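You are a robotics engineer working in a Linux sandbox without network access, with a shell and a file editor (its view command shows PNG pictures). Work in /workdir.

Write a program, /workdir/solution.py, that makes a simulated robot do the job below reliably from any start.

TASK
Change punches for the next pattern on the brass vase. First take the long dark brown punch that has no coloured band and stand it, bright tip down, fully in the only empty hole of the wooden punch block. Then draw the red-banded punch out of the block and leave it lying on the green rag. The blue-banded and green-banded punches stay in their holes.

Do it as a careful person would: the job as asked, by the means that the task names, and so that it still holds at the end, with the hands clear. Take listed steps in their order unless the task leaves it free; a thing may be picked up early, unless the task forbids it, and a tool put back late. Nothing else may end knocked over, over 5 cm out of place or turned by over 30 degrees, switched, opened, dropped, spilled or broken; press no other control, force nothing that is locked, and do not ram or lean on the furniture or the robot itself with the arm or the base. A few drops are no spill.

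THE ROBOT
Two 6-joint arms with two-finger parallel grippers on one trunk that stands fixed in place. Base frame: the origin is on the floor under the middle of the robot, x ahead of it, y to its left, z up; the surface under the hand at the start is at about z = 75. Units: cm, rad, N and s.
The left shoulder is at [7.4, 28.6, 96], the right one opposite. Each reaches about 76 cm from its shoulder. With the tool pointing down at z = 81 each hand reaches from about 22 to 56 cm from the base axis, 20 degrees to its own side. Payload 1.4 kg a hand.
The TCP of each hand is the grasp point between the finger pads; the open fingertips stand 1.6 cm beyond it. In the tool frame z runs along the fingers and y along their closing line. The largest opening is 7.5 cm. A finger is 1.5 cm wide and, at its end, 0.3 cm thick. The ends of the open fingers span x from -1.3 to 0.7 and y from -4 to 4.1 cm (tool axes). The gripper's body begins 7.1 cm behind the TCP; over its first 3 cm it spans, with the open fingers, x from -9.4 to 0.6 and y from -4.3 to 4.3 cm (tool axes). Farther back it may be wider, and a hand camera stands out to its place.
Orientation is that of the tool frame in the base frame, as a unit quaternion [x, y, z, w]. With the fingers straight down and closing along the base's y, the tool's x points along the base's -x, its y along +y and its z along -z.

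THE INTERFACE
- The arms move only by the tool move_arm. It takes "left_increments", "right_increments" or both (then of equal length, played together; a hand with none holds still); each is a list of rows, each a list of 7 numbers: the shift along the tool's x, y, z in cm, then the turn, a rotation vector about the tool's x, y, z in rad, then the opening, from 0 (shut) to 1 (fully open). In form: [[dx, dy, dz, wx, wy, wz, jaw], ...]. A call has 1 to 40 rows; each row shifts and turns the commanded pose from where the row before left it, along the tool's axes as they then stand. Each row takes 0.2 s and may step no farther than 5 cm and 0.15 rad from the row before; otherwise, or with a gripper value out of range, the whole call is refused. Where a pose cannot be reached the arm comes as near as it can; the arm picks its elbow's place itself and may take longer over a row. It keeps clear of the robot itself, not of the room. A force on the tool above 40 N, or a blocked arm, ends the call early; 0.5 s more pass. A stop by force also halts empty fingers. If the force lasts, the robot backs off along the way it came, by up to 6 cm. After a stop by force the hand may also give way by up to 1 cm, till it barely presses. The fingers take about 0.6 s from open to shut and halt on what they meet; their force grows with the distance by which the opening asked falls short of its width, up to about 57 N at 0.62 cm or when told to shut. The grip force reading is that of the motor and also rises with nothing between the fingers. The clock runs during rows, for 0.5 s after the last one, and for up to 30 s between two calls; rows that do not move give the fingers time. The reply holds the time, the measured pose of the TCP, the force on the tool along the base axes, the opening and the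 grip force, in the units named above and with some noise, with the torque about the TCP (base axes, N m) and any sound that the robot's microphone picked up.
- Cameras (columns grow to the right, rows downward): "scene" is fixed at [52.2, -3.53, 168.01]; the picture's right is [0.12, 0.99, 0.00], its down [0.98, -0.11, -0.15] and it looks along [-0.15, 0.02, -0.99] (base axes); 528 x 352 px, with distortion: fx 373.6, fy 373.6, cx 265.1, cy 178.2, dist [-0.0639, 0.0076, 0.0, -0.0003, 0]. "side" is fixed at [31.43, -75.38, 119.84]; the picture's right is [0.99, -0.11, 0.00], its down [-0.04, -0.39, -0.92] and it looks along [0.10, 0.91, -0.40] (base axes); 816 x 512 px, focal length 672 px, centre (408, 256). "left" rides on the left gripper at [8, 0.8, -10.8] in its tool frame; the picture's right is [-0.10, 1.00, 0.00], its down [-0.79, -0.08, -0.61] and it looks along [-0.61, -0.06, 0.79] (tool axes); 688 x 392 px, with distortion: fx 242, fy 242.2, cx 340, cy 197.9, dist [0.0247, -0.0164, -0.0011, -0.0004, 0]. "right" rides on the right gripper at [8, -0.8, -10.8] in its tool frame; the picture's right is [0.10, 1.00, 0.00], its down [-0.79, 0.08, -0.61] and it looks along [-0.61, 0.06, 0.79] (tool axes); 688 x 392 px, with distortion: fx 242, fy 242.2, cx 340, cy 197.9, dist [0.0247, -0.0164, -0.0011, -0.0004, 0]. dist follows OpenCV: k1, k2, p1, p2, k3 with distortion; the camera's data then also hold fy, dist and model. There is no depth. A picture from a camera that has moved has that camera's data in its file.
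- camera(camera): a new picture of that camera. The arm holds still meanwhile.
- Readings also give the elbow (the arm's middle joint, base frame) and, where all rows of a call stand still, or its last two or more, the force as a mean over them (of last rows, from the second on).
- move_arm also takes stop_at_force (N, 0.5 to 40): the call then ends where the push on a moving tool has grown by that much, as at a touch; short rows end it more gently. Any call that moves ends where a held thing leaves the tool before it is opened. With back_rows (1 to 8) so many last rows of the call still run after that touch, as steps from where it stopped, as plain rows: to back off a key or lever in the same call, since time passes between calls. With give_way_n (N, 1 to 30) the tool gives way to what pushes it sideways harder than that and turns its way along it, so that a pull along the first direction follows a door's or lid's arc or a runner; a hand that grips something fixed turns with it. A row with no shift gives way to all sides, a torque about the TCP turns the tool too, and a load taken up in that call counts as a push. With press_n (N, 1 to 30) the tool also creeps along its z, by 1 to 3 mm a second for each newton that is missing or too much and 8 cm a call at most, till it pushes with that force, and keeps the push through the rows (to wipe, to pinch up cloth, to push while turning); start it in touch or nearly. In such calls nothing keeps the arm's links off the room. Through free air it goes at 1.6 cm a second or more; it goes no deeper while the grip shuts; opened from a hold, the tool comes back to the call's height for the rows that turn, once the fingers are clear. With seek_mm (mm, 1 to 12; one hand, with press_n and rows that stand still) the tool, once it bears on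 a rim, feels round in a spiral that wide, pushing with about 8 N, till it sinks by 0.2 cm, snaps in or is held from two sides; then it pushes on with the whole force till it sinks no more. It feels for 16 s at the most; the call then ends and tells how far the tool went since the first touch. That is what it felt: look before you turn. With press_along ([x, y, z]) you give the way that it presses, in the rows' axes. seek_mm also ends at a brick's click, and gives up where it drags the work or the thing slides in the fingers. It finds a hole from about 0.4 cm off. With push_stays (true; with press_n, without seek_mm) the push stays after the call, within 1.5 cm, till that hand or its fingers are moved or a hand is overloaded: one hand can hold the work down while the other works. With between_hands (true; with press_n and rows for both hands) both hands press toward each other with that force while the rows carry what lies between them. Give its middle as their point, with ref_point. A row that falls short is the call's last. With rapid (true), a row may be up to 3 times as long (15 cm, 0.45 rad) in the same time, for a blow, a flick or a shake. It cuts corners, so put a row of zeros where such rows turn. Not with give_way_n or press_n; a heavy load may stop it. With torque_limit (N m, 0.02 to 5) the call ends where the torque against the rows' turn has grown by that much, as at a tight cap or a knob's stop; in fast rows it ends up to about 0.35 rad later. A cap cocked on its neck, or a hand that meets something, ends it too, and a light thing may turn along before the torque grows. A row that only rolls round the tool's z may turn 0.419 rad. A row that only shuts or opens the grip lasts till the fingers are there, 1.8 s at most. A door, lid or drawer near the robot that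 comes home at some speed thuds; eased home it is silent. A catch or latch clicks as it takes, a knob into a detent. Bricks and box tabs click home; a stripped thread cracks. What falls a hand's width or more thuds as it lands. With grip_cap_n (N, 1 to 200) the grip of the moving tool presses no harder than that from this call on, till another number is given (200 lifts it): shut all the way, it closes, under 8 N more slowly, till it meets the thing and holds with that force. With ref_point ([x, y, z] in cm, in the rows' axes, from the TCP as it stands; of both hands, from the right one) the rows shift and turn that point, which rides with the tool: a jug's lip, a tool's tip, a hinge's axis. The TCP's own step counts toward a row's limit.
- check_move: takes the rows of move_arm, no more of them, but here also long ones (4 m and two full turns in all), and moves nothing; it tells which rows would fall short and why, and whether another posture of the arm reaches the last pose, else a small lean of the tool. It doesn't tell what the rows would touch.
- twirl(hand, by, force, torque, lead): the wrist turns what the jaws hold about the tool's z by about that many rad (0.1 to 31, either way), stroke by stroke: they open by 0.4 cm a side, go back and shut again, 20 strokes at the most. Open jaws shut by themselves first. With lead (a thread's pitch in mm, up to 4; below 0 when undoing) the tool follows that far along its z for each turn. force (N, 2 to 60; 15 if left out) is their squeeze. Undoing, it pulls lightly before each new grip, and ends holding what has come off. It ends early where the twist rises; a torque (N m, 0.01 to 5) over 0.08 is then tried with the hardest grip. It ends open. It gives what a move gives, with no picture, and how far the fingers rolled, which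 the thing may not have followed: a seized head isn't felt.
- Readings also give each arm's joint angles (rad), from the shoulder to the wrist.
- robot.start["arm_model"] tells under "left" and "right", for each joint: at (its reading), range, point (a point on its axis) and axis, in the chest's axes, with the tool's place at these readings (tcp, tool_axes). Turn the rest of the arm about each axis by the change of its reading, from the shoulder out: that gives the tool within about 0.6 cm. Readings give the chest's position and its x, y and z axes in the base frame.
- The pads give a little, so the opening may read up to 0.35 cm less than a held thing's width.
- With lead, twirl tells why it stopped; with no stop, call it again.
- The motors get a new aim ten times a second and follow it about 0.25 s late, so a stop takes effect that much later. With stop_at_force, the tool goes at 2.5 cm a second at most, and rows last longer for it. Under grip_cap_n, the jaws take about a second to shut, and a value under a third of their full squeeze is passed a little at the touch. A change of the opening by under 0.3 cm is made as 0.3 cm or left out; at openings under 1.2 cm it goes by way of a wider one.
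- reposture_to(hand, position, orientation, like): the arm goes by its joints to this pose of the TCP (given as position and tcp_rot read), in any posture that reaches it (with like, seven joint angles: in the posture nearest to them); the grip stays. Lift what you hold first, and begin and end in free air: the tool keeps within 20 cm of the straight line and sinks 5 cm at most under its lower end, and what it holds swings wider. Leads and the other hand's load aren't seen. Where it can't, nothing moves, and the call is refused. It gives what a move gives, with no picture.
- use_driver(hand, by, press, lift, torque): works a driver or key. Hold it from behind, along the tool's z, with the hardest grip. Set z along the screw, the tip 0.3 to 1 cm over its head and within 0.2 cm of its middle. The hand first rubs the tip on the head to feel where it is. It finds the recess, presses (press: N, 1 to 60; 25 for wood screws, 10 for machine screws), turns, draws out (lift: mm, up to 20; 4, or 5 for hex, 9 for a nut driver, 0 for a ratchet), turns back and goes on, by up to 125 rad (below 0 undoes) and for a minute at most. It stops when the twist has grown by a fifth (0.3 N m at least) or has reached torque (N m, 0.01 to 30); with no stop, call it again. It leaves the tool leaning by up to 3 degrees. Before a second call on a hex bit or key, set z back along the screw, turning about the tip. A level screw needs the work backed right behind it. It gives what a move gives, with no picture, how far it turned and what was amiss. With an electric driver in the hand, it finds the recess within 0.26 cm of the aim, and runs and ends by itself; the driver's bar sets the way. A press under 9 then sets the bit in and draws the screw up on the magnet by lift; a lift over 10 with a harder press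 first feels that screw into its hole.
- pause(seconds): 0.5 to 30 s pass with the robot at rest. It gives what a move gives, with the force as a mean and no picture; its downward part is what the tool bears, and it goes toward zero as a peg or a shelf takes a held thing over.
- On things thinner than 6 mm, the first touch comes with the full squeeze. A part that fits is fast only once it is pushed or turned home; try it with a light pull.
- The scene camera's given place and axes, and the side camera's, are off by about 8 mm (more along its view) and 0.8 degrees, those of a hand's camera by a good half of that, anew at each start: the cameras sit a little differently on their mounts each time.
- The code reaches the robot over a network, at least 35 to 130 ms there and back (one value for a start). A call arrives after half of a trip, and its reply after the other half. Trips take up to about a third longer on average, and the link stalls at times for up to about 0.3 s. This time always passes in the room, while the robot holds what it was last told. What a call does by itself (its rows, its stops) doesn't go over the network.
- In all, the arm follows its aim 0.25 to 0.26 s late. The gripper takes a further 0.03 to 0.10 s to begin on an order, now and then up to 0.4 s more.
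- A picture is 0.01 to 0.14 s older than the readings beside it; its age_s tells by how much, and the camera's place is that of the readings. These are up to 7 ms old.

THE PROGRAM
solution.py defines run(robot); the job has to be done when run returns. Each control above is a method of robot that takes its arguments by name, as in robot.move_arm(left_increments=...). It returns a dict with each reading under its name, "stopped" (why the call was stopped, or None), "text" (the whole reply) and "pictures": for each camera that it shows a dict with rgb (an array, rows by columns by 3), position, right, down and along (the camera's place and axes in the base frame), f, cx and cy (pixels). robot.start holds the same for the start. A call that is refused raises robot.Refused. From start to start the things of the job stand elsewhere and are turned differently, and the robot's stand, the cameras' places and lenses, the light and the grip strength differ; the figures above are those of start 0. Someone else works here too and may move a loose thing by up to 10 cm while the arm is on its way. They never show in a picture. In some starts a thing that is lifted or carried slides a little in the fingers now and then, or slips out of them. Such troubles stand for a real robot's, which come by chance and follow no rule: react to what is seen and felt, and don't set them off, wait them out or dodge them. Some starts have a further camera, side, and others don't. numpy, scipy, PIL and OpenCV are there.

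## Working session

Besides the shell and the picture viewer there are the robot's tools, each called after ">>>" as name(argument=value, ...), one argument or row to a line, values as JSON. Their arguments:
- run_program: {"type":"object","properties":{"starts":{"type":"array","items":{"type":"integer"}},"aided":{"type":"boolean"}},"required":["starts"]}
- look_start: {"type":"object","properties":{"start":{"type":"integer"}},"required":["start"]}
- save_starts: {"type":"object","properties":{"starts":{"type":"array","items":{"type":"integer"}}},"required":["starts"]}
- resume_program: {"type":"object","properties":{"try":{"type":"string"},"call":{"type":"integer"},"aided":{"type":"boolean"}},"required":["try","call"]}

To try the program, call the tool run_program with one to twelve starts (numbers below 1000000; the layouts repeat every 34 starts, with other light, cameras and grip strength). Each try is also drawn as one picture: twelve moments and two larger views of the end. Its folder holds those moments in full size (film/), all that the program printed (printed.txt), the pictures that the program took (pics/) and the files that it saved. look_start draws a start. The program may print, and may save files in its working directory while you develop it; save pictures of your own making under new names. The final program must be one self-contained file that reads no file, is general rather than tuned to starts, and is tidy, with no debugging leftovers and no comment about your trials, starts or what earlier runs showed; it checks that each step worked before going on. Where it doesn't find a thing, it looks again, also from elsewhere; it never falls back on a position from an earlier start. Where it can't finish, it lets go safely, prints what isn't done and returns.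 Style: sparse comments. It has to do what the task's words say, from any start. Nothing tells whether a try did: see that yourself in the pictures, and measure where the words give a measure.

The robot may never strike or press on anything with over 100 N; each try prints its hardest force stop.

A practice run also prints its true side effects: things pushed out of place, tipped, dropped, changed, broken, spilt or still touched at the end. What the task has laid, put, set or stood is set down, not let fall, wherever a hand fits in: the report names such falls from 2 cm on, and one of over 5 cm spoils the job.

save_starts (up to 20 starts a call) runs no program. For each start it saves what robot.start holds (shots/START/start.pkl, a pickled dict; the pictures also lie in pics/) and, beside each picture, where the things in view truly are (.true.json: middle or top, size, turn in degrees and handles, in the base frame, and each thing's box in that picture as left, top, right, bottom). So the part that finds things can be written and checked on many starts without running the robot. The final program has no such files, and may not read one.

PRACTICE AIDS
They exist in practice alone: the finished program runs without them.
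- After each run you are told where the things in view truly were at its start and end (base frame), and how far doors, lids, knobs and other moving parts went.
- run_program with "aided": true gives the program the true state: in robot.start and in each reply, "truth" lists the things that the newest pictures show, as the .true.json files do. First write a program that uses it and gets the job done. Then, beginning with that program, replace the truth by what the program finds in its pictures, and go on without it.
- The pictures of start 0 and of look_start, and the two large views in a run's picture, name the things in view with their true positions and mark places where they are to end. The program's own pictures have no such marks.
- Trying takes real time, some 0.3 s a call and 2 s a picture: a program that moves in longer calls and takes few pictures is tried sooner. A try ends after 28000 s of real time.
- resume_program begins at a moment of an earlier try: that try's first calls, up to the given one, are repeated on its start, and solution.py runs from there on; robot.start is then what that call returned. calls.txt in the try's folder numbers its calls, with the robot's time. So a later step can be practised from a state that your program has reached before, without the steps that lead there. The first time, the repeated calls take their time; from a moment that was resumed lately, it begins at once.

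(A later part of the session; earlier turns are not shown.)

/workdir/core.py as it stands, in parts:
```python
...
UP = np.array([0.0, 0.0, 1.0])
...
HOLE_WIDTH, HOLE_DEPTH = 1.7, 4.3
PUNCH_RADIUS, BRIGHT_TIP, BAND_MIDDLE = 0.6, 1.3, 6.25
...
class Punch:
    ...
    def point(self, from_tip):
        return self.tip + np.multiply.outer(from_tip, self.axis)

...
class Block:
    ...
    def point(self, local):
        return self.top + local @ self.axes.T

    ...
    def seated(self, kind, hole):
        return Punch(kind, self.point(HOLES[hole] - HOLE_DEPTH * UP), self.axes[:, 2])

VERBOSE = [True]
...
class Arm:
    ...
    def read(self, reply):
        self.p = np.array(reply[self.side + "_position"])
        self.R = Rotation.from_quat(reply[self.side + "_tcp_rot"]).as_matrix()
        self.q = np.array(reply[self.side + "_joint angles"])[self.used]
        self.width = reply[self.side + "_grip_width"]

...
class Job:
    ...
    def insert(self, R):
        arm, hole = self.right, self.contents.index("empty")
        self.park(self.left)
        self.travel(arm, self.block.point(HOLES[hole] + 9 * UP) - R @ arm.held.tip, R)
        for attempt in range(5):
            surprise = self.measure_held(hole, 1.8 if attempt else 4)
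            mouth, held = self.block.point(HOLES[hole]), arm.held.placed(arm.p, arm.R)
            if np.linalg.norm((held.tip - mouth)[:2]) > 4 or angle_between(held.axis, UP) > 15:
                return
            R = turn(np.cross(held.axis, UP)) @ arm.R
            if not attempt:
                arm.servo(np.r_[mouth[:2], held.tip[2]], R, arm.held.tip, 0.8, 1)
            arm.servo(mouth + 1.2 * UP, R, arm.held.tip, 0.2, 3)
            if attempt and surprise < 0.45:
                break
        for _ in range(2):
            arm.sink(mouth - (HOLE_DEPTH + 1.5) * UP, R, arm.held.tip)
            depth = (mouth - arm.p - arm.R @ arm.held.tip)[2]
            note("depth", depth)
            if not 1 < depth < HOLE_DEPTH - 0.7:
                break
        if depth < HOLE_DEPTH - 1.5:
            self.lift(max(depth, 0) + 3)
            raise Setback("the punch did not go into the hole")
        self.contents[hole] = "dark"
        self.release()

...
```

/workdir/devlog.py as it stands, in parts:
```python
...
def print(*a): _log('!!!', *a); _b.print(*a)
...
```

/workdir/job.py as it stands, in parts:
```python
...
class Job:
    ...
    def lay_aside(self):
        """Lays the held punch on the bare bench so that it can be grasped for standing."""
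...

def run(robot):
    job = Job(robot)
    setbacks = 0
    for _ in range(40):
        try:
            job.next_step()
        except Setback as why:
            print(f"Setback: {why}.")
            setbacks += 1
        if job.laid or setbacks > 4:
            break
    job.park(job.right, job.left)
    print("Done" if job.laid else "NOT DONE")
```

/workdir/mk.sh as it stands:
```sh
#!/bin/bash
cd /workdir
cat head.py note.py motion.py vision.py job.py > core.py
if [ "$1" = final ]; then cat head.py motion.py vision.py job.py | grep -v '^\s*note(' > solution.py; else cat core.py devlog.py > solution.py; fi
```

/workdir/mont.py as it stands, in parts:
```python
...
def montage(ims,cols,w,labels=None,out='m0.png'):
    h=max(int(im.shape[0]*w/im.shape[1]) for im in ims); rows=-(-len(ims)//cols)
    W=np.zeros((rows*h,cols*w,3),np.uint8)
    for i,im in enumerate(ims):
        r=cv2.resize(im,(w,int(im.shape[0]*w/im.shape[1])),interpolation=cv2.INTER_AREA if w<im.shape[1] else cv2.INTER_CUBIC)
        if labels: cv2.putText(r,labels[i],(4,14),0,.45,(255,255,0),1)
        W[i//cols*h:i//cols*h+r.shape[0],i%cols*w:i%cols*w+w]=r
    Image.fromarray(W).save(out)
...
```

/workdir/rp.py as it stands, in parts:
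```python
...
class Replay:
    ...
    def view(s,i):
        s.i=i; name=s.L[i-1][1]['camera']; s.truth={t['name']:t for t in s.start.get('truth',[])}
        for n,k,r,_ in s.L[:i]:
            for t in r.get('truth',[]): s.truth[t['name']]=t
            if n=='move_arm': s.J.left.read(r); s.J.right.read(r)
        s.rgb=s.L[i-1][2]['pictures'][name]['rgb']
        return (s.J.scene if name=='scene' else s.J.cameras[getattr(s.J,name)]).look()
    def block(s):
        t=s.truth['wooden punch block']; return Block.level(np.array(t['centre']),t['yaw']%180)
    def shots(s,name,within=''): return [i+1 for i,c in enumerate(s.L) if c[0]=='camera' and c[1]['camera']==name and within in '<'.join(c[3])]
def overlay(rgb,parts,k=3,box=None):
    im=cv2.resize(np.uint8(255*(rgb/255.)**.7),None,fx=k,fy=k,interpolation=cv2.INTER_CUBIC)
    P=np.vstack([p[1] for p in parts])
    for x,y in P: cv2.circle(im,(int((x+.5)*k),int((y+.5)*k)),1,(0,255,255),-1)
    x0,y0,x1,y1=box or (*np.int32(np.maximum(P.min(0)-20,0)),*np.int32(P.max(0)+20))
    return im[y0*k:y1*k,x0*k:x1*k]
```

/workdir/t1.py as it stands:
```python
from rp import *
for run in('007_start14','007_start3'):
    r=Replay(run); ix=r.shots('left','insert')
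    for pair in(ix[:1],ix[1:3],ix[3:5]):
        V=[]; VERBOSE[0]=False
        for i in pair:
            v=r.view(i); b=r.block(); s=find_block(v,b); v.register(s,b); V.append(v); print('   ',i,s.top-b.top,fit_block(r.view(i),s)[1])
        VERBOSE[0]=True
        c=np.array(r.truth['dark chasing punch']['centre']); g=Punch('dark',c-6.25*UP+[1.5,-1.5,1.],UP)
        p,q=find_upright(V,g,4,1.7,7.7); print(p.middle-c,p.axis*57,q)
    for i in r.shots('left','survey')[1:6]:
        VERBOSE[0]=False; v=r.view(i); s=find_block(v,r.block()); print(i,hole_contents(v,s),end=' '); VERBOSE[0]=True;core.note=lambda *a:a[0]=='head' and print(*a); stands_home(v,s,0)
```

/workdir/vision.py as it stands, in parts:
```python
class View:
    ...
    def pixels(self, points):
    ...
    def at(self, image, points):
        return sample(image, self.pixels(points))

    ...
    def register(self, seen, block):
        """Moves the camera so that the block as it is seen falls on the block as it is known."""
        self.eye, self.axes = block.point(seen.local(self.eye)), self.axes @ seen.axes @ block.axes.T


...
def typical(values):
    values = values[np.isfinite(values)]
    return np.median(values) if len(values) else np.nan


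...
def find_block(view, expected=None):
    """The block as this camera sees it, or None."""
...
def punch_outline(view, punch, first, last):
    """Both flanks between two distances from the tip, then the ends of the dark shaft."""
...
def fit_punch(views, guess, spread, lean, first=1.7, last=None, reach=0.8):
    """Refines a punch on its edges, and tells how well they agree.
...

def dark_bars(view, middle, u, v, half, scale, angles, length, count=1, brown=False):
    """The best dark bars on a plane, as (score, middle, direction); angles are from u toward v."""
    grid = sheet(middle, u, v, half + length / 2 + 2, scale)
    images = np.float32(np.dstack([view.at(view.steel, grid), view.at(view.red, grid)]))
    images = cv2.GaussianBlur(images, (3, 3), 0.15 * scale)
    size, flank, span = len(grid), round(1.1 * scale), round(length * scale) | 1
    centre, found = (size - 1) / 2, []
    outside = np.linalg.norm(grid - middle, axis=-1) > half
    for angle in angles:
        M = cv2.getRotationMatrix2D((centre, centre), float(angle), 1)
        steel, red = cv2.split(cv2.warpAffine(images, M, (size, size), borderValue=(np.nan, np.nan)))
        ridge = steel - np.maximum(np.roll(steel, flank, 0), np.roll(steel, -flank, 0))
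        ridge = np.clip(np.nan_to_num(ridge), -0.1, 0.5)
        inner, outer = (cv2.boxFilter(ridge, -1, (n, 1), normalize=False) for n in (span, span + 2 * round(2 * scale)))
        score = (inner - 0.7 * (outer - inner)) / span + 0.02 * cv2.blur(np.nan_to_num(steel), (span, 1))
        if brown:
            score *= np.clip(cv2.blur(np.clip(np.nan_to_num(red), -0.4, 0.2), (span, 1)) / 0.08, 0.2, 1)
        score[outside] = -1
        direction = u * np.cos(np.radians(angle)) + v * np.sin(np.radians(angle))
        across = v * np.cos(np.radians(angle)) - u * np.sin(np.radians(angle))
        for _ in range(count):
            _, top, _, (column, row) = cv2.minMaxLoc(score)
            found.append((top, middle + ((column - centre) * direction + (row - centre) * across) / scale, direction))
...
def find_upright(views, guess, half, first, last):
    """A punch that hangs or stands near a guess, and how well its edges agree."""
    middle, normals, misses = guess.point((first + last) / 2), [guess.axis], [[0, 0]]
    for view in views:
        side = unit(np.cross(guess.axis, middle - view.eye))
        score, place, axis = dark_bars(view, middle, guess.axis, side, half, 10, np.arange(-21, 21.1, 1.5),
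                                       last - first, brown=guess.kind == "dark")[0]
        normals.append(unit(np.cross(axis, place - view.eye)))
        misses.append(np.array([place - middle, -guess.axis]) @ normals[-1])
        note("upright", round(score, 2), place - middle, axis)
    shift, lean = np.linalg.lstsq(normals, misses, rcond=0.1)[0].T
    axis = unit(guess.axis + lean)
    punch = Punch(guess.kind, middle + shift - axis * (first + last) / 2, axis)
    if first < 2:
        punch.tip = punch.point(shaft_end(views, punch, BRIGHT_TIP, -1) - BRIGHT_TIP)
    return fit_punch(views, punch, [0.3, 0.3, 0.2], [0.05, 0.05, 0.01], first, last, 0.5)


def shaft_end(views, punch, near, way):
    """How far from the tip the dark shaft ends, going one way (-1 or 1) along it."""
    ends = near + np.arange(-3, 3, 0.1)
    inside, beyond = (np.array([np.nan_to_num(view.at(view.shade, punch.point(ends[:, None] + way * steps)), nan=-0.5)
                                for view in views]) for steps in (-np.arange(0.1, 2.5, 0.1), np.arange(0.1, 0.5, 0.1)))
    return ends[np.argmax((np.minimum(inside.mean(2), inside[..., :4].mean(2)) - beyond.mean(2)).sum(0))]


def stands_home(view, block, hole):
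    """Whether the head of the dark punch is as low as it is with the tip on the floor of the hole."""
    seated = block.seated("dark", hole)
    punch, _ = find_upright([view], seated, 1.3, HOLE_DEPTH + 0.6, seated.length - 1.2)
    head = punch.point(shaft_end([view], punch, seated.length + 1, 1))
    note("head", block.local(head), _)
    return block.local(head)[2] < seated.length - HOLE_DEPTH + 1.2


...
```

```bash
cd /workdir && ./mk.sh && cat > t2.py <<'E'
from rp import *
ims=[]
for run in('007_start14','007_start3'):
    r=Replay(run); ix=r.shots('left','insert'); print(ix)
    for i in ix[:5]:
        VERBOSE[0]=False
        v=r.view(i); b=r.block(); s=find_block(v,b); v.register(s,b)
        c=np.array(r.truth['dark chasing punch']['centre']); g=Punch('dark',c-6.25*UP,UP)
        px=v.pixels(c); x,y=np.int32(px)
        ims.append(overlay(r.rgb,punch_outline(v,g,1.7,7.7),4,(max(x-45,0),max(y-60,0),max(x-45,0)+90,max(y-60,0)+150)))
mont.montage(ims,5,360)
E
python3 t2.py; python3 t1.py
```

```text
[24, 26, 28, 31, 33]
[56, 58, 60, 65, 67]
    24 [ 0.28 -0.49 -1.13] 0.8
      . upright 0.55 [-0.34 -0.26 -0.11] [0.17 0.13 0.98]
[ 1.26 -1.68  1.18] [ 4.14  3.25 56.76] 0.8125
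    26 [ 0.3  -0.49 -1.13] 0.7833333333333333
    28 [ 0.71  0.56 -0.63] 0.9017857142857143
      . upright 0.56 [-0.27 -0.2   0.26] [-0.1  -0.08  0.99]
      . upright 0.55 [ 0.13  1.6  -0.76] [0.01 0.16 0.99]
[-0.33  0.29  1.44] [-7.21  5.73 56.25] 0.6041666666666666
    31 [ 0.42 -0.31 -1.16] 0.7833333333333333
    33 [ 0.74  0.75 -0.63] 0.9017857142857143
      . upright 0.56 [-0.33 -0.24 -1.09] [-0.15 -0.11  0.98]
      . upright 0.5 [ 0.07  1.63 -0.62] [0.01 0.13 0.99]
[-0.31  0.23  0.68] [-5.77  2.12 56.67] 0.7083333333333334
54 ['dark', 'green', 'blue', 'red'] head [-8.63  0.52  7.69] 0.9166666666666666
67 ['dark', 'green', 'blue', 'red'] head [-8.64  0.53  7.7 ] 0.8958333333333334
99 ['dark', 'green', 'blue', 'empty'] head [-8.84  0.67  7.46] 0.9583333333333334
101 ['dark', 'green', 'blue', 'empty'] head [-8.67  1.3   7.86] 1.0
108 ['dark', 'green', 'blue', 'empty'] head [-8.84  0.69  7.46] 0.9791666666666666
    56 [ 0.21 -1.73  0.99] 0.8405797101449275
[ 1.04 -1.73 -0.15] [ 2.46  1.17 56.94] 1.0
    58 [ 0.21 -1.7   1.01] 0.8260869565217391
    60 [-0.19 -2.62  0.44] 0.8839285714285714
[-0.25  0.27  1.12] [-3.48  4.96 56.68] 0.6666666666666666
    65 [ 0.33 -1.54  0.94] 0.8059701492537313
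    67 [-0.18 -2.53  0.46] 0.8839285714285714
[-0.13  0.06  1.67] [ 1.03 -2.97 56.91] 0.6875
38 ['empty', 'green', 'blue', 'red'] head [-6.21 -0.02  6.39] 0.15789473684210525
91 ['dark', 'green', 'blue', 'red'] head [-8.27  0.62  7.37] 1.0
99 ['dark', 'green', 'blue', 'red'] head [-8.37  0.6   7.64] 1.0
107 ['dark', 'green', 'blue', 'red'] head [-8.36  0.62  7.65] 1.0
115 ['dark', 'green', 'blue', 'red'] head [-8.3   0.56  7.54] 1.0
```

View /workdir/m0.png

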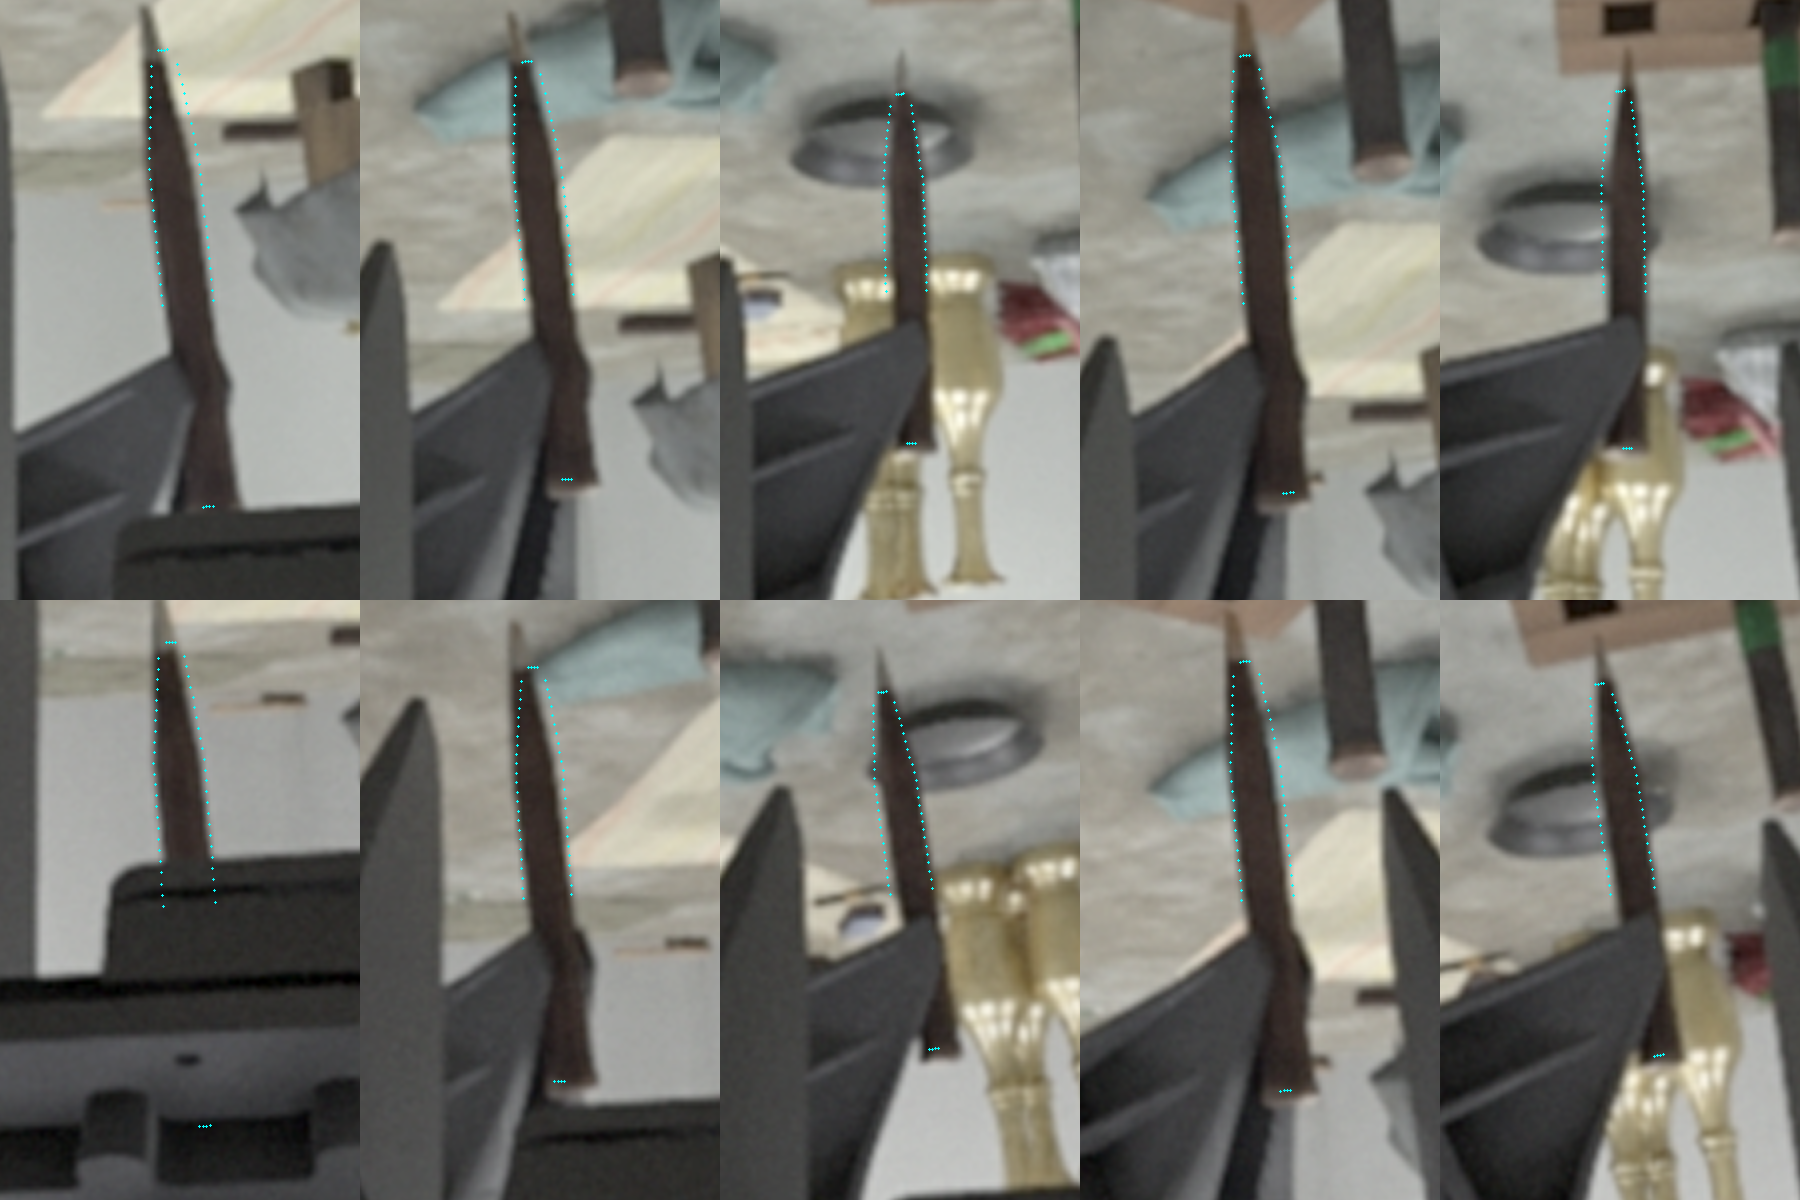

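```bash
cd /workdir && python3 - <<'E'
s=open('vision.py').read()
s=s.replace('''def dark_bars(view, middle, u, v, half, scale, angles, length, count=1, brown=False):
    """The best dark bars on a plane, as (score, middle, direction); angles are from u toward v."""''','''def dark_bars(view, middle, u, v, half, scale, angles, length, count=1, brown=False, overhang=0.7):
    """The best dark bars on a plane, as (score, middle, direction); angles are from u toward v.

    overhang weighs against bars that go on beyond the length."""''')
s=s.replace('''        ridge = np.clip(np.nan_to_num(ridge), -0.1, 0.5)
''','''        ridge = cv2.blur(np.clip(np.nan_to_num(ridge), -0.1, 0.5), (1, scale - 3 | 1))
''')
s=s.replace("(inner - 0.7 * (outer - inner))","(inner - overhang * (outer - inner))")
s=s.replace('''                                       last - first, brown=guess.kind == "dark")[0]''','''                                       last - first, brown=guess.kind == "dark", overhang=0)[0]''')
s=s.replace('''    if first < 2:
        punch.tip = punch.point(shaft_end(views, punch, BRIGHT_TIP, -1) - BRIGHT_TIP)
    return fit_punch(views, punch, [0.3, 0.3, 0.2], [0.05, 0.05, 0.01], first, last, 0.5)''','''    for _ in range(2):
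        if first < 2:
            punch.tip = punch.point(shaft_end(views, punch, BRIGHT_TIP, -1) - BRIGHT_TIP)
        punch, quality = fit_punch(views, punch, [0.4, 0.4, 0.3], [0.08, 0.08, 0.01], first, last, 0.6)
    return punch, quality''')
open('vision.py','w').write(s)
E
./mk.sh; python3 t1.py
```

```text
    24 [ 0.28 -0.49 -1.13] 0.8
      . upright 0.53 [-0.32 -0.24  0.7 ] [0. 0. 1.]
[ 1.19 -1.83 -1.92] [ 0.7   1.47 56.98] 0.7291666666666666
    26 [ 0.3  -0.49 -1.13] 0.7833333333333333
    28 [ 0.71  0.56 -0.63] 0.9017857142857143
      . upright 0.53 [-0.33 -0.24 -1.98] [0.04 0.03 1.  ]
      . upright 0.53 [ 0.12  1.5  -0.06] [-0.   -0.03  1.  ]
[-0.08  0.12  0.1 ] [ 2.85  0.16 56.93] 0.9375
    31 [ 0.42 -0.31 -1.16] 0.7833333333333333
    33 [ 0.74  0.75 -0.63] 0.9017857142857143
      . upright 0.53 [-0.41 -0.3   0.19] [-0.02 -0.02  1.  ]
      . upright 0.49 [ 0.07  1.64 -0.82] [-0.   -0.05  1.  ]
[ 0.19  0.03 -3.3 ] [-4.33  1.83 56.81] 0.4375
54 ['dark', 'green', 'blue', 'red'] head [-8.79  0.2   7.6 ] 1.0
67 ['dark', 'green', 'blue', 'red'] head [-8.78  0.26  7.6 ] 0.9791666666666666
99 ['dark', 'green', 'blue', 'empty'] head [-8.91  0.55  7.39] 0.9791666666666666
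101 ['dark', 'green', 'blue', 'empty'] head [-9.01  0.98  7.77] 1.0
108 ['dark', 'green', 'blue', 'empty'] head [-8.92  0.6   7.48] 0.9791666666666666
    56 [ 0.21 -1.73  0.99] 0.8405797101449275
[ 1.05 -1.73 -0.16] [ 2.55  1.28 56.93] 1.0
    58 [ 0.21 -1.7   1.01] 0.8260869565217391
    60 [-0.19 -2.62  0.44] 0.8839285714285714
[-0.1   0.14  0.15] [ 4.01 -0.02 56.86] 0.9375
    65 [ 0.33 -1.54  0.94] 0.8059701492537313
    67 [-0.18 -2.53  0.46] 0.8839285714285714
[-0.15  0.12  0.1 ] [ 2.7  -0.46 56.93] 0.9583333333333334
38 ['empty', 'green', 'blue', 'red'] head [-6.28  0.04  6.4 ] 0.18421052631578946
91 ['dark', 'green', 'blue', 'red'] head [-8.28  0.19  7.04] 0.9302325581395349
99 ['dark', 'green', 'blue', 'red'] head [-8.4   0.18  7.53] 0.9772727272727273
107 ['dark', 'green', 'blue', 'red'] head [-8.35  0.2   7.33] 0.9545454545454546
115 ['dark', 'green', 'blue', 'red'] head [-8.36  0.21  7.43] 0.9772727272727273
```

```bash
cd /workdir && cat > t3.py <<'E'
from rp import *
for run in('007_start14','007_start3'):
    r=Replay(run); ix=r.shots('left','insert')
    for pair in(ix[1:3],ix[3:5]):
        V=[]; VERBOSE[0]=False
        for i in pair:
            v=r.view(i); b=r.block(); s=find_block(v,b); v.register(s,b); V.append(v)
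        c=np.array(r.truth['dark chasing punch']['centre']); g=Punch('dark',c-6.25*UP,UP)
        p,q=fit_punch(V,g,[.4,.4,.3],[.08,.08,.01],1.7,7.7,.6); print(p.middle-c,p.axis*57,q)
        s=np.arange(-3,5,.25)
        if pair==ix[1:3]: print(' '.join('%4.1f'%a for a in s))
        for v in V: print(' '.join('%4.0f'%(-100*a) for a in v.at(v.shade,p.point(s))))
E
python3 t3.py
```

```text
[-0.1   0.13  0.09] [ 2.23  0.44 56.95] 0.9375
-3.0 -2.8 -2.5 -2.2 -2.0 -1.8 -1.5 -1.2 -1.0 -0.8 -0.5 -0.2  0.0  0.2  0.5  0.8  1.0  1.2  1.5  1.8  2.0  2.2  2.5  2.8  3.0  3.2  3.5  3.8  4.0  4.2  4.5  4.8
  64   77   83   84   85   87   87   90   89   87   88   87   69   56   55   52   50   41   23   19   20   19   17   19   19   21   22   23   23   24   22   22
  73   75   83   84   82   83  100  111  111  111  108  105   93   78   68   63   60   45   28   25   23   21   22   23   23   25   26   27   26   23   22   23
[-0.11  0.14  0.05] [ 0.08 -0.81 56.99] 0.9166666666666666
  72   74   73   74   80   59   16    9   11   14   24   55   64   61   61   61   59   49   25   20   19   17   15   17   19   20   21   21   21   20   20   20
  76   79   76   72   70   60   30   16   15   20   47   72   70   62   58   54   49   35   24   21   19   18   20   20   20   23   24   25   24   23   22   24
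[-0.11  0.14  0.13] [ 3.62  0.18 56.88] 0.9375
-3.0 -2.8 -2.5 -2.2 -2.0 -1.8 -1.5 -1.2 -1.0 -0.8 -0.5 -0.2  0.0  0.2  0.5  0.8  1.0  1.2  1.5  1.8  2.0  2.2  2.5  2.8  3.0  3.2  3.5  3.8  4.0  4.2  4.5  4.8
  84   86   87   85   83   83   84   83   86   92   90   82   63   51   51   52   52   43   21   19   18   16   16   17   17   18   20   19   19   18   17   17
  99   96   92   88   89   92   93   95   95   92   90   88   77   68   60   53   49   37   22   19   17   16   16   16   16   16   18   19   19   18   17   18
[-0.15  0.12  0.09] [ 2.49 -0.36 56.94] 0.9583333333333334
  73   76   75   77   78   54   20   13   14   17   36   66   66   61   59   56   53   43   21   18   18   16   15   17   18   17   19   20   21   21   20   19
  70   70   67   64   61   44   16    8   12   28   59   68   60   54   51   50   48   36   23   18   16   16   17   17   17   18   20   20   19   18   18   19
```

```bash
cd /workdir && python3 - <<'E'
s=open('vision.py').read()
a=s.index('def shaft_end'); b=s.index('def stands_home')
s=s[:a]+'''def shaft_end(views, punch, start, stop):
    """How far from the tip the dark shaft ends, going along it from start toward stop."""
    s = np.linspace(start, stop, 120)
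    shade = np.fmin.reduce([view.at(view.shade, punch.point(s)) for view in views])
    level = typical(shade[:30])
    return s[np.argmax(np.cumsum(np.where(shade < level - 0.16, -4, np.isfinite(shade))))]


'''+s[b:]
s=s.replace("shaft_end(views, punch, BRIGHT_TIP, -1)","shaft_end(views, punch, last, -4)")
s=s.replace("shaft_end([view], punch, seated.length + 1, 1)","shaft_end([view], punch, HOLE_DEPTH + 1, seated.length + 4)")
open('vision.py','w').write(s)
E
./mk.sh; python3 t1.py
```

```text
    24 [ 0.28 -0.49 -1.13] 0.8
      . upright 0.53 [-0.32 -0.24  0.7 ] [0. 0. 1.]
[ 1.14 -1.67 -0.27] [ 2.49  0.83 56.94] 1.0
    26 [ 0.3  -0.49 -1.13] 0.7833333333333333
    28 [ 0.71  0.56 -0.63] 0.9017857142857143
      . upright 0.53 [-0.33 -0.24 -1.98] [0.04 0.03 1.  ]
      . upright 0.53 [ 0.12  1.5  -0.06] [-0.   -0.03  1.  ]
[-0.08  0.12  0.11] [ 2.88  0.13 56.93] 0.9375
    31 [ 0.42 -0.31 -1.16] 0.7833333333333333
    33 [ 0.74  0.75 -0.63] 0.9017857142857143
      . upright 0.53 [-0.41 -0.3   0.19] [-0.02 -0.02  1.  ]
      . upright 0.49 [ 0.07  1.64 -0.82] [-0.   -0.05  1.  ]
[-0.11  0.14  0.09] [ 0.15 -0.91 56.99] 0.9166666666666666
54 ['dark', 'green', 'blue', 'red'] head [-8.75  0.19  7.4 ] 1.0
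67 ['dark', 'green', 'blue', 'red'] head [-8.73  0.24  7.4 ] 0.9791666666666666
99 ['dark', 'green', 'blue', 'empty'] head [-8.87  0.53  7.2 ] 0.9791666666666666
101 ['dark', 'green', 'blue', 'empty'] head [-8.9   0.91  7.29] 1.0
108 ['dark', 'green', 'blue', 'empty'] head [-8.85  0.57  7.2 ] 0.9791666666666666
    56 [ 0.21 -1.73  0.99] 0.8405797101449275
[ 0.96 -1.73 -0.13] [ 1.5   0.21 56.98] 1.0
    58 [ 0.21 -1.7   1.01] 0.8260869565217391
    60 [-0.19 -2.62  0.44] 0.8839285714285714
[-0.1   0.14  0.16] [ 4.06 -0.07 56.86] 0.9375
    65 [ 0.33 -1.54  0.94] 0.8059701492537313
    67 [-0.18 -2.53  0.46] 0.8839285714285714
[-0.14  0.12  0.1 ] [ 2.73 -0.48 56.93] 0.9583333333333334
38 ['empty', 'green', 'blue', 'red'] head [-6.4   0.05  5.91] 0.18421052631578946
91 ['dark', 'green', 'blue', 'red'] head [-8.28  0.2   7.06] 0.9302325581395349
99 ['dark', 'green', 'blue', 'red'] head [-8.39  0.18  7.42] 0.9772727272727273
107 ['dark', 'green', 'blue', 'red'] head [-8.33  0.2   7.24] 0.9545454545454546
115 ['dark', 'green', 'blue', 'red'] head [-8.35  0.2   7.33] 0.9772727272727273
```

```bash
cd /workdir && python3 - <<'E'
s=open('job.py').read()
a=s.index('def run(robot):')
s=s[:a].rstrip('\n')+'''

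    def let_go(self):
        if self.right.held:
            self.lay_aside()

    def undone(self):
        checks = (("the dark punch does not stand fully in the block", self.stood),
                  ("the red-banded punch does not lie on the rag", self.laid),
                  ("the blue-banded punch was not seen in its hole", "blue" in self.contents),
                  ("the green-banded punch was not seen in its hole", "green" in self.contents))
        return [text for text, done in checks if not done]


def run(robot):
    job = Job(robot)

    def works(step, *arguments):
        try:
            step(*arguments)
        except (Setback, robot.Refused) as why:
            print(f"Setback: {why}.")
            return False
        return True

    setbacks = 0
    for _ in range(40):
        setbacks += not works(job.next_step)
        if job.laid or setbacks > 5:
            break
    works(job.let_go)
    works(job.park, job.right, job.left)
    print("Not done: " + "; ".join(job.undone()) + "." if job.undone() else "The punches are changed.")
'''
open('job.py','w').write(s)
E
./mk.sh; python3 -c "import solution"
```

```text
(no output)
```

>>> run_program(
  starts=[14,3,0,6],
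  aided=true,
)

```text
start 14: the program ran to its end; ended at 151 s after 94 calls; force stops 0; side effects: none; picture: runs/008_start14/film.png
truly, at the start (base frame, cm): dark chasing punch middle [48.1, -18.0, 75.6], turned 114.0 degrees; fourth punch block hole top [50.0, 5.2, 76.2], turned -90.0 degrees; red-banded punch middle [49.6, 18.3, 81.9], turned 45.0 degrees; green rag middle [66.6, -10.9, 76.0], its own corners [[72.9, -3.8, 75.2], [75.2, -8.6, 75.9], [64.0, -23.7, 75.4], [69.6, -11.1, 77.3]], 52% lying open; green-banded punch middle [50.0, 9.7, 81.9], turned 147.0 degrees; blue-banded punch middle [50.0, 13.9, 81.9], turned 88.0 degrees; wooden punch block middle [50.0, 12.0, 77.7], turned -90.0 degrees; brown felt dauber middle [64.0, 20.0, 77.1], turned -90.0 degrees; wooden-handled scriber middle [54.6, 33.2, 75.6], turned -87.0 degrees
truly, at the end (base frame, cm): dark chasing punch middle [50.3, 5.8, 82.3], turned -97.0 degrees; fourth punch block hole top [50.0, 5.2, 76.2], turned -90.0 degrees; red-banded punch middle [65.7, -13.4, 75.7], turned 76.0 degrees; green rag middle [66.4, -10.4, 75.7], its own corners [[72.7, -2.9, 75.3], [75.4, -8.6, 75.1], [62.9, -23.2, 75.4], [68.7, -10.1, 77.0]], 56% lying open; wooden-handled scriber middle [54.6, 33.2, 75.6], turned -87.0 degrees; plain brass bowl middle [50.0, 62.0, 78.0], turned -90.0 degrees; blue-banded punch middle [49.9, 13.8, 81.9], turned 88.0 degrees; green-banded punch middle [50.0, 9.7, 81.9], turned 153.0 degrees; wooden punch block middle [49.9, 12.0, 77.7], turned -90.0 degrees
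The punches are changed.

start 3: the program ran to its end; ended at 186 s after 114 calls; force stops 0; side effects: none; picture: runs/008_start3/film.png
truly, at the start (base frame, cm): dark chasing punch middle [37.2, -24.4, 75.6], turned -21.0 degrees; fourth punch block hole top [45.0, 0.2, 76.2], turned -90.0 degrees; red-banded punch middle [44.6, 13.3, 81.9], turned 45.0 degrees; green rag middle [61.6, -15.9, 76.0], its own corners [[67.9, -8.8, 75.2], [70.2, -13.6, 75.9], [59.0, -28.7, 75.4], [64.6, -16.1, 77.3]], 52% lying open; blue-banded punch middle [45.0, 8.9, 81.9], turned 88.0 degrees; green-banded punch middle [45.0, 4.7, 81.9], turned 147.0 degrees; wooden punch block middle [45.0, 7.0, 77.7], turned -90.0 degrees; wooden-handled scriber middle [49.6, 28.2, 75.6], turned -87.0 degrees; brown felt dauber middle [59.0, 15.0, 77.1], turned -90.0 degrees
truly, at the end (base frame, cm): dark chasing punch middle [45.0, -0.4, 82.3], turned 79.0 degrees; fourth punch block hole top [45.0, 0.2, 76.2], turned -90.0 degrees; red-banded punch middle [62.6, -17.3, 75.8], turned 77.0 degrees; green rag middle [61.7, -15.7, 75.7], its own corners [[67.9, -8.5, 75.3], [70.2, -13.3, 75.1], [58.5, -28.5, 75.4], [64.4, -15.9, 76.4]], 53% lying open; plain brass bowl middle [45.0, 57.0, 78.0], turned -90.0 degrees; wooden-handled scriber middle [49.6, 28.2, 75.6], turned -87.0 degrees; blue-banded punch middle [44.9, 8.9, 81.9], turned 88.0 degrees; green-banded punch middle [45.0, 4.7, 81.9], turned 168.0 degrees; wooden punch block middle [44.9, 7.0, 77.7], turned -90.0 degrees
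The punches are changed.

start 0: the program ran to its end; ended at 151 s after 93 calls; force stops 0; side effects: none; picture: runs/008_start0/film.png
truly, at the start (base frame, cm): dark chasing punch middle [38.5, -20.0, 75.6], turned -128.0 degrees; fourth punch block hole top [45.0, 0.2, 76.2], turned -90.0 degrees; red-banded punch middle [44.6, 13.3, 81.9], turned 45.0 degrees; green rag middle [61.6, -15.9, 76.0], its own corners [[67.9, -8.8, 75.2], [70.2, -13.6, 75.9], [59.0, -28.7, 75.4], [64.6, -16.1, 77.3]], 52% lying open; blue-banded punch middle [45.0, 8.9, 81.9], turned 88.0 degrees; green-banded punch middle [45.0, 4.7, 81.9], turned 147.0 degrees; wooden punch block middle [45.0, 7.0, 77.7], turned -90.0 degrees; brown felt dauber middle [59.0, 15.0, 77.1], turned -90.0 degrees; wooden-handled scriber middle [49.6, 28.2, 75.6], turned -87.0 degrees
truly, at the end (base frame, cm): dark chasing punch middle [45.0, -0.4, 82.3], turned 81.0 degrees; fourth punch block hole top [45.0, 0.2, 76.2], turned -90.0 degrees; red-banded punch middle [62.0, -17.8, 75.8], turned 69.0 degrees; green rag middle [61.9, -15.8, 75.7], its own corners [[68.0, -8.6, 75.3], [70.1, -13.0, 75.1], [59.0, -28.7, 75.4], [64.4, -15.9, 76.3]], 53% lying open; plain brass bowl middle [45.0, 57.0, 78.0], turned -90.0 degrees; wooden-handled scriber middle [49.6, 28.2, 75.6], turned -87.0 degrees; blue-banded punch middle [44.9, 8.9, 81.9], turned 88.0 degrees; green-banded punch middle [45.0, 4.7, 81.9], turned 148.0 degrees; wooden punch block middle [45.0, 7.0, 77.7], turned -90.0 degrees
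The punches are changed.

start 6: the program ran to its end; ended at 189 s after 116 calls; force stops 0; side effects: none; picture: runs/008_start6/film.png
truly, at the start (base frame, cm): dark chasing punch middle [43.1, -11.3, 75.6], turned 47.0 degrees; fourth punch block hole top [50.0, 0.2, 76.2], turned -90.0 degrees; red-banded punch middle [49.6, 13.3, 81.9], turned 45.0 degrees; green rag middle [66.6, -15.9, 76.0], its own corners [[72.9, -8.8, 75.2], [75.2, -13.6, 75.9], [64.0, -28.7, 75.4], [69.6, -16.1, 77.3]], 52% lying open; blue-banded punch middle [50.0, 8.9, 81.9], turned 88.0 degrees; green-banded punch middle [50.0, 4.7, 81.9], turned 147.0 degrees; wooden punch block middle [50.0, 7.0, 77.7], turned -90.0 degrees; wooden-handled scriber middle [54.6, 28.2, 75.6], turned -87.0 degrees; brown felt dauber middle [64.0, 15.0, 77.1], turned -90.0 degrees
truly, at the end (base frame, cm): dark chasing punch middle [49.9, -0.4, 82.3], turned 74.0 degrees; fourth punch block hole top [50.0, 0.2, 76.2], turned -90.0 degrees; red-banded punch middle [66.6, -18.0, 75.7], turned 79.0 degrees; green rag middle [66.5, -15.4, 75.7], its own corners [[72.4, -7.3, 75.2], [75.9, -13.9, 75.1], [63.2, -28.4, 75.4], [68.7, -15.1, 76.5]], 57% lying open; plain brass bowl middle [50.0, 57.0, 78.0], turned -90.0 degrees; wooden-handled scriber middle [54.6, 28.2, 75.6], turned -87.0 degrees; blue-banded punch middle [50.0, 8.9, 81.9], turned 89.0 degrees
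Setback: the rag is no longer where it was.
The punches are changed.
```

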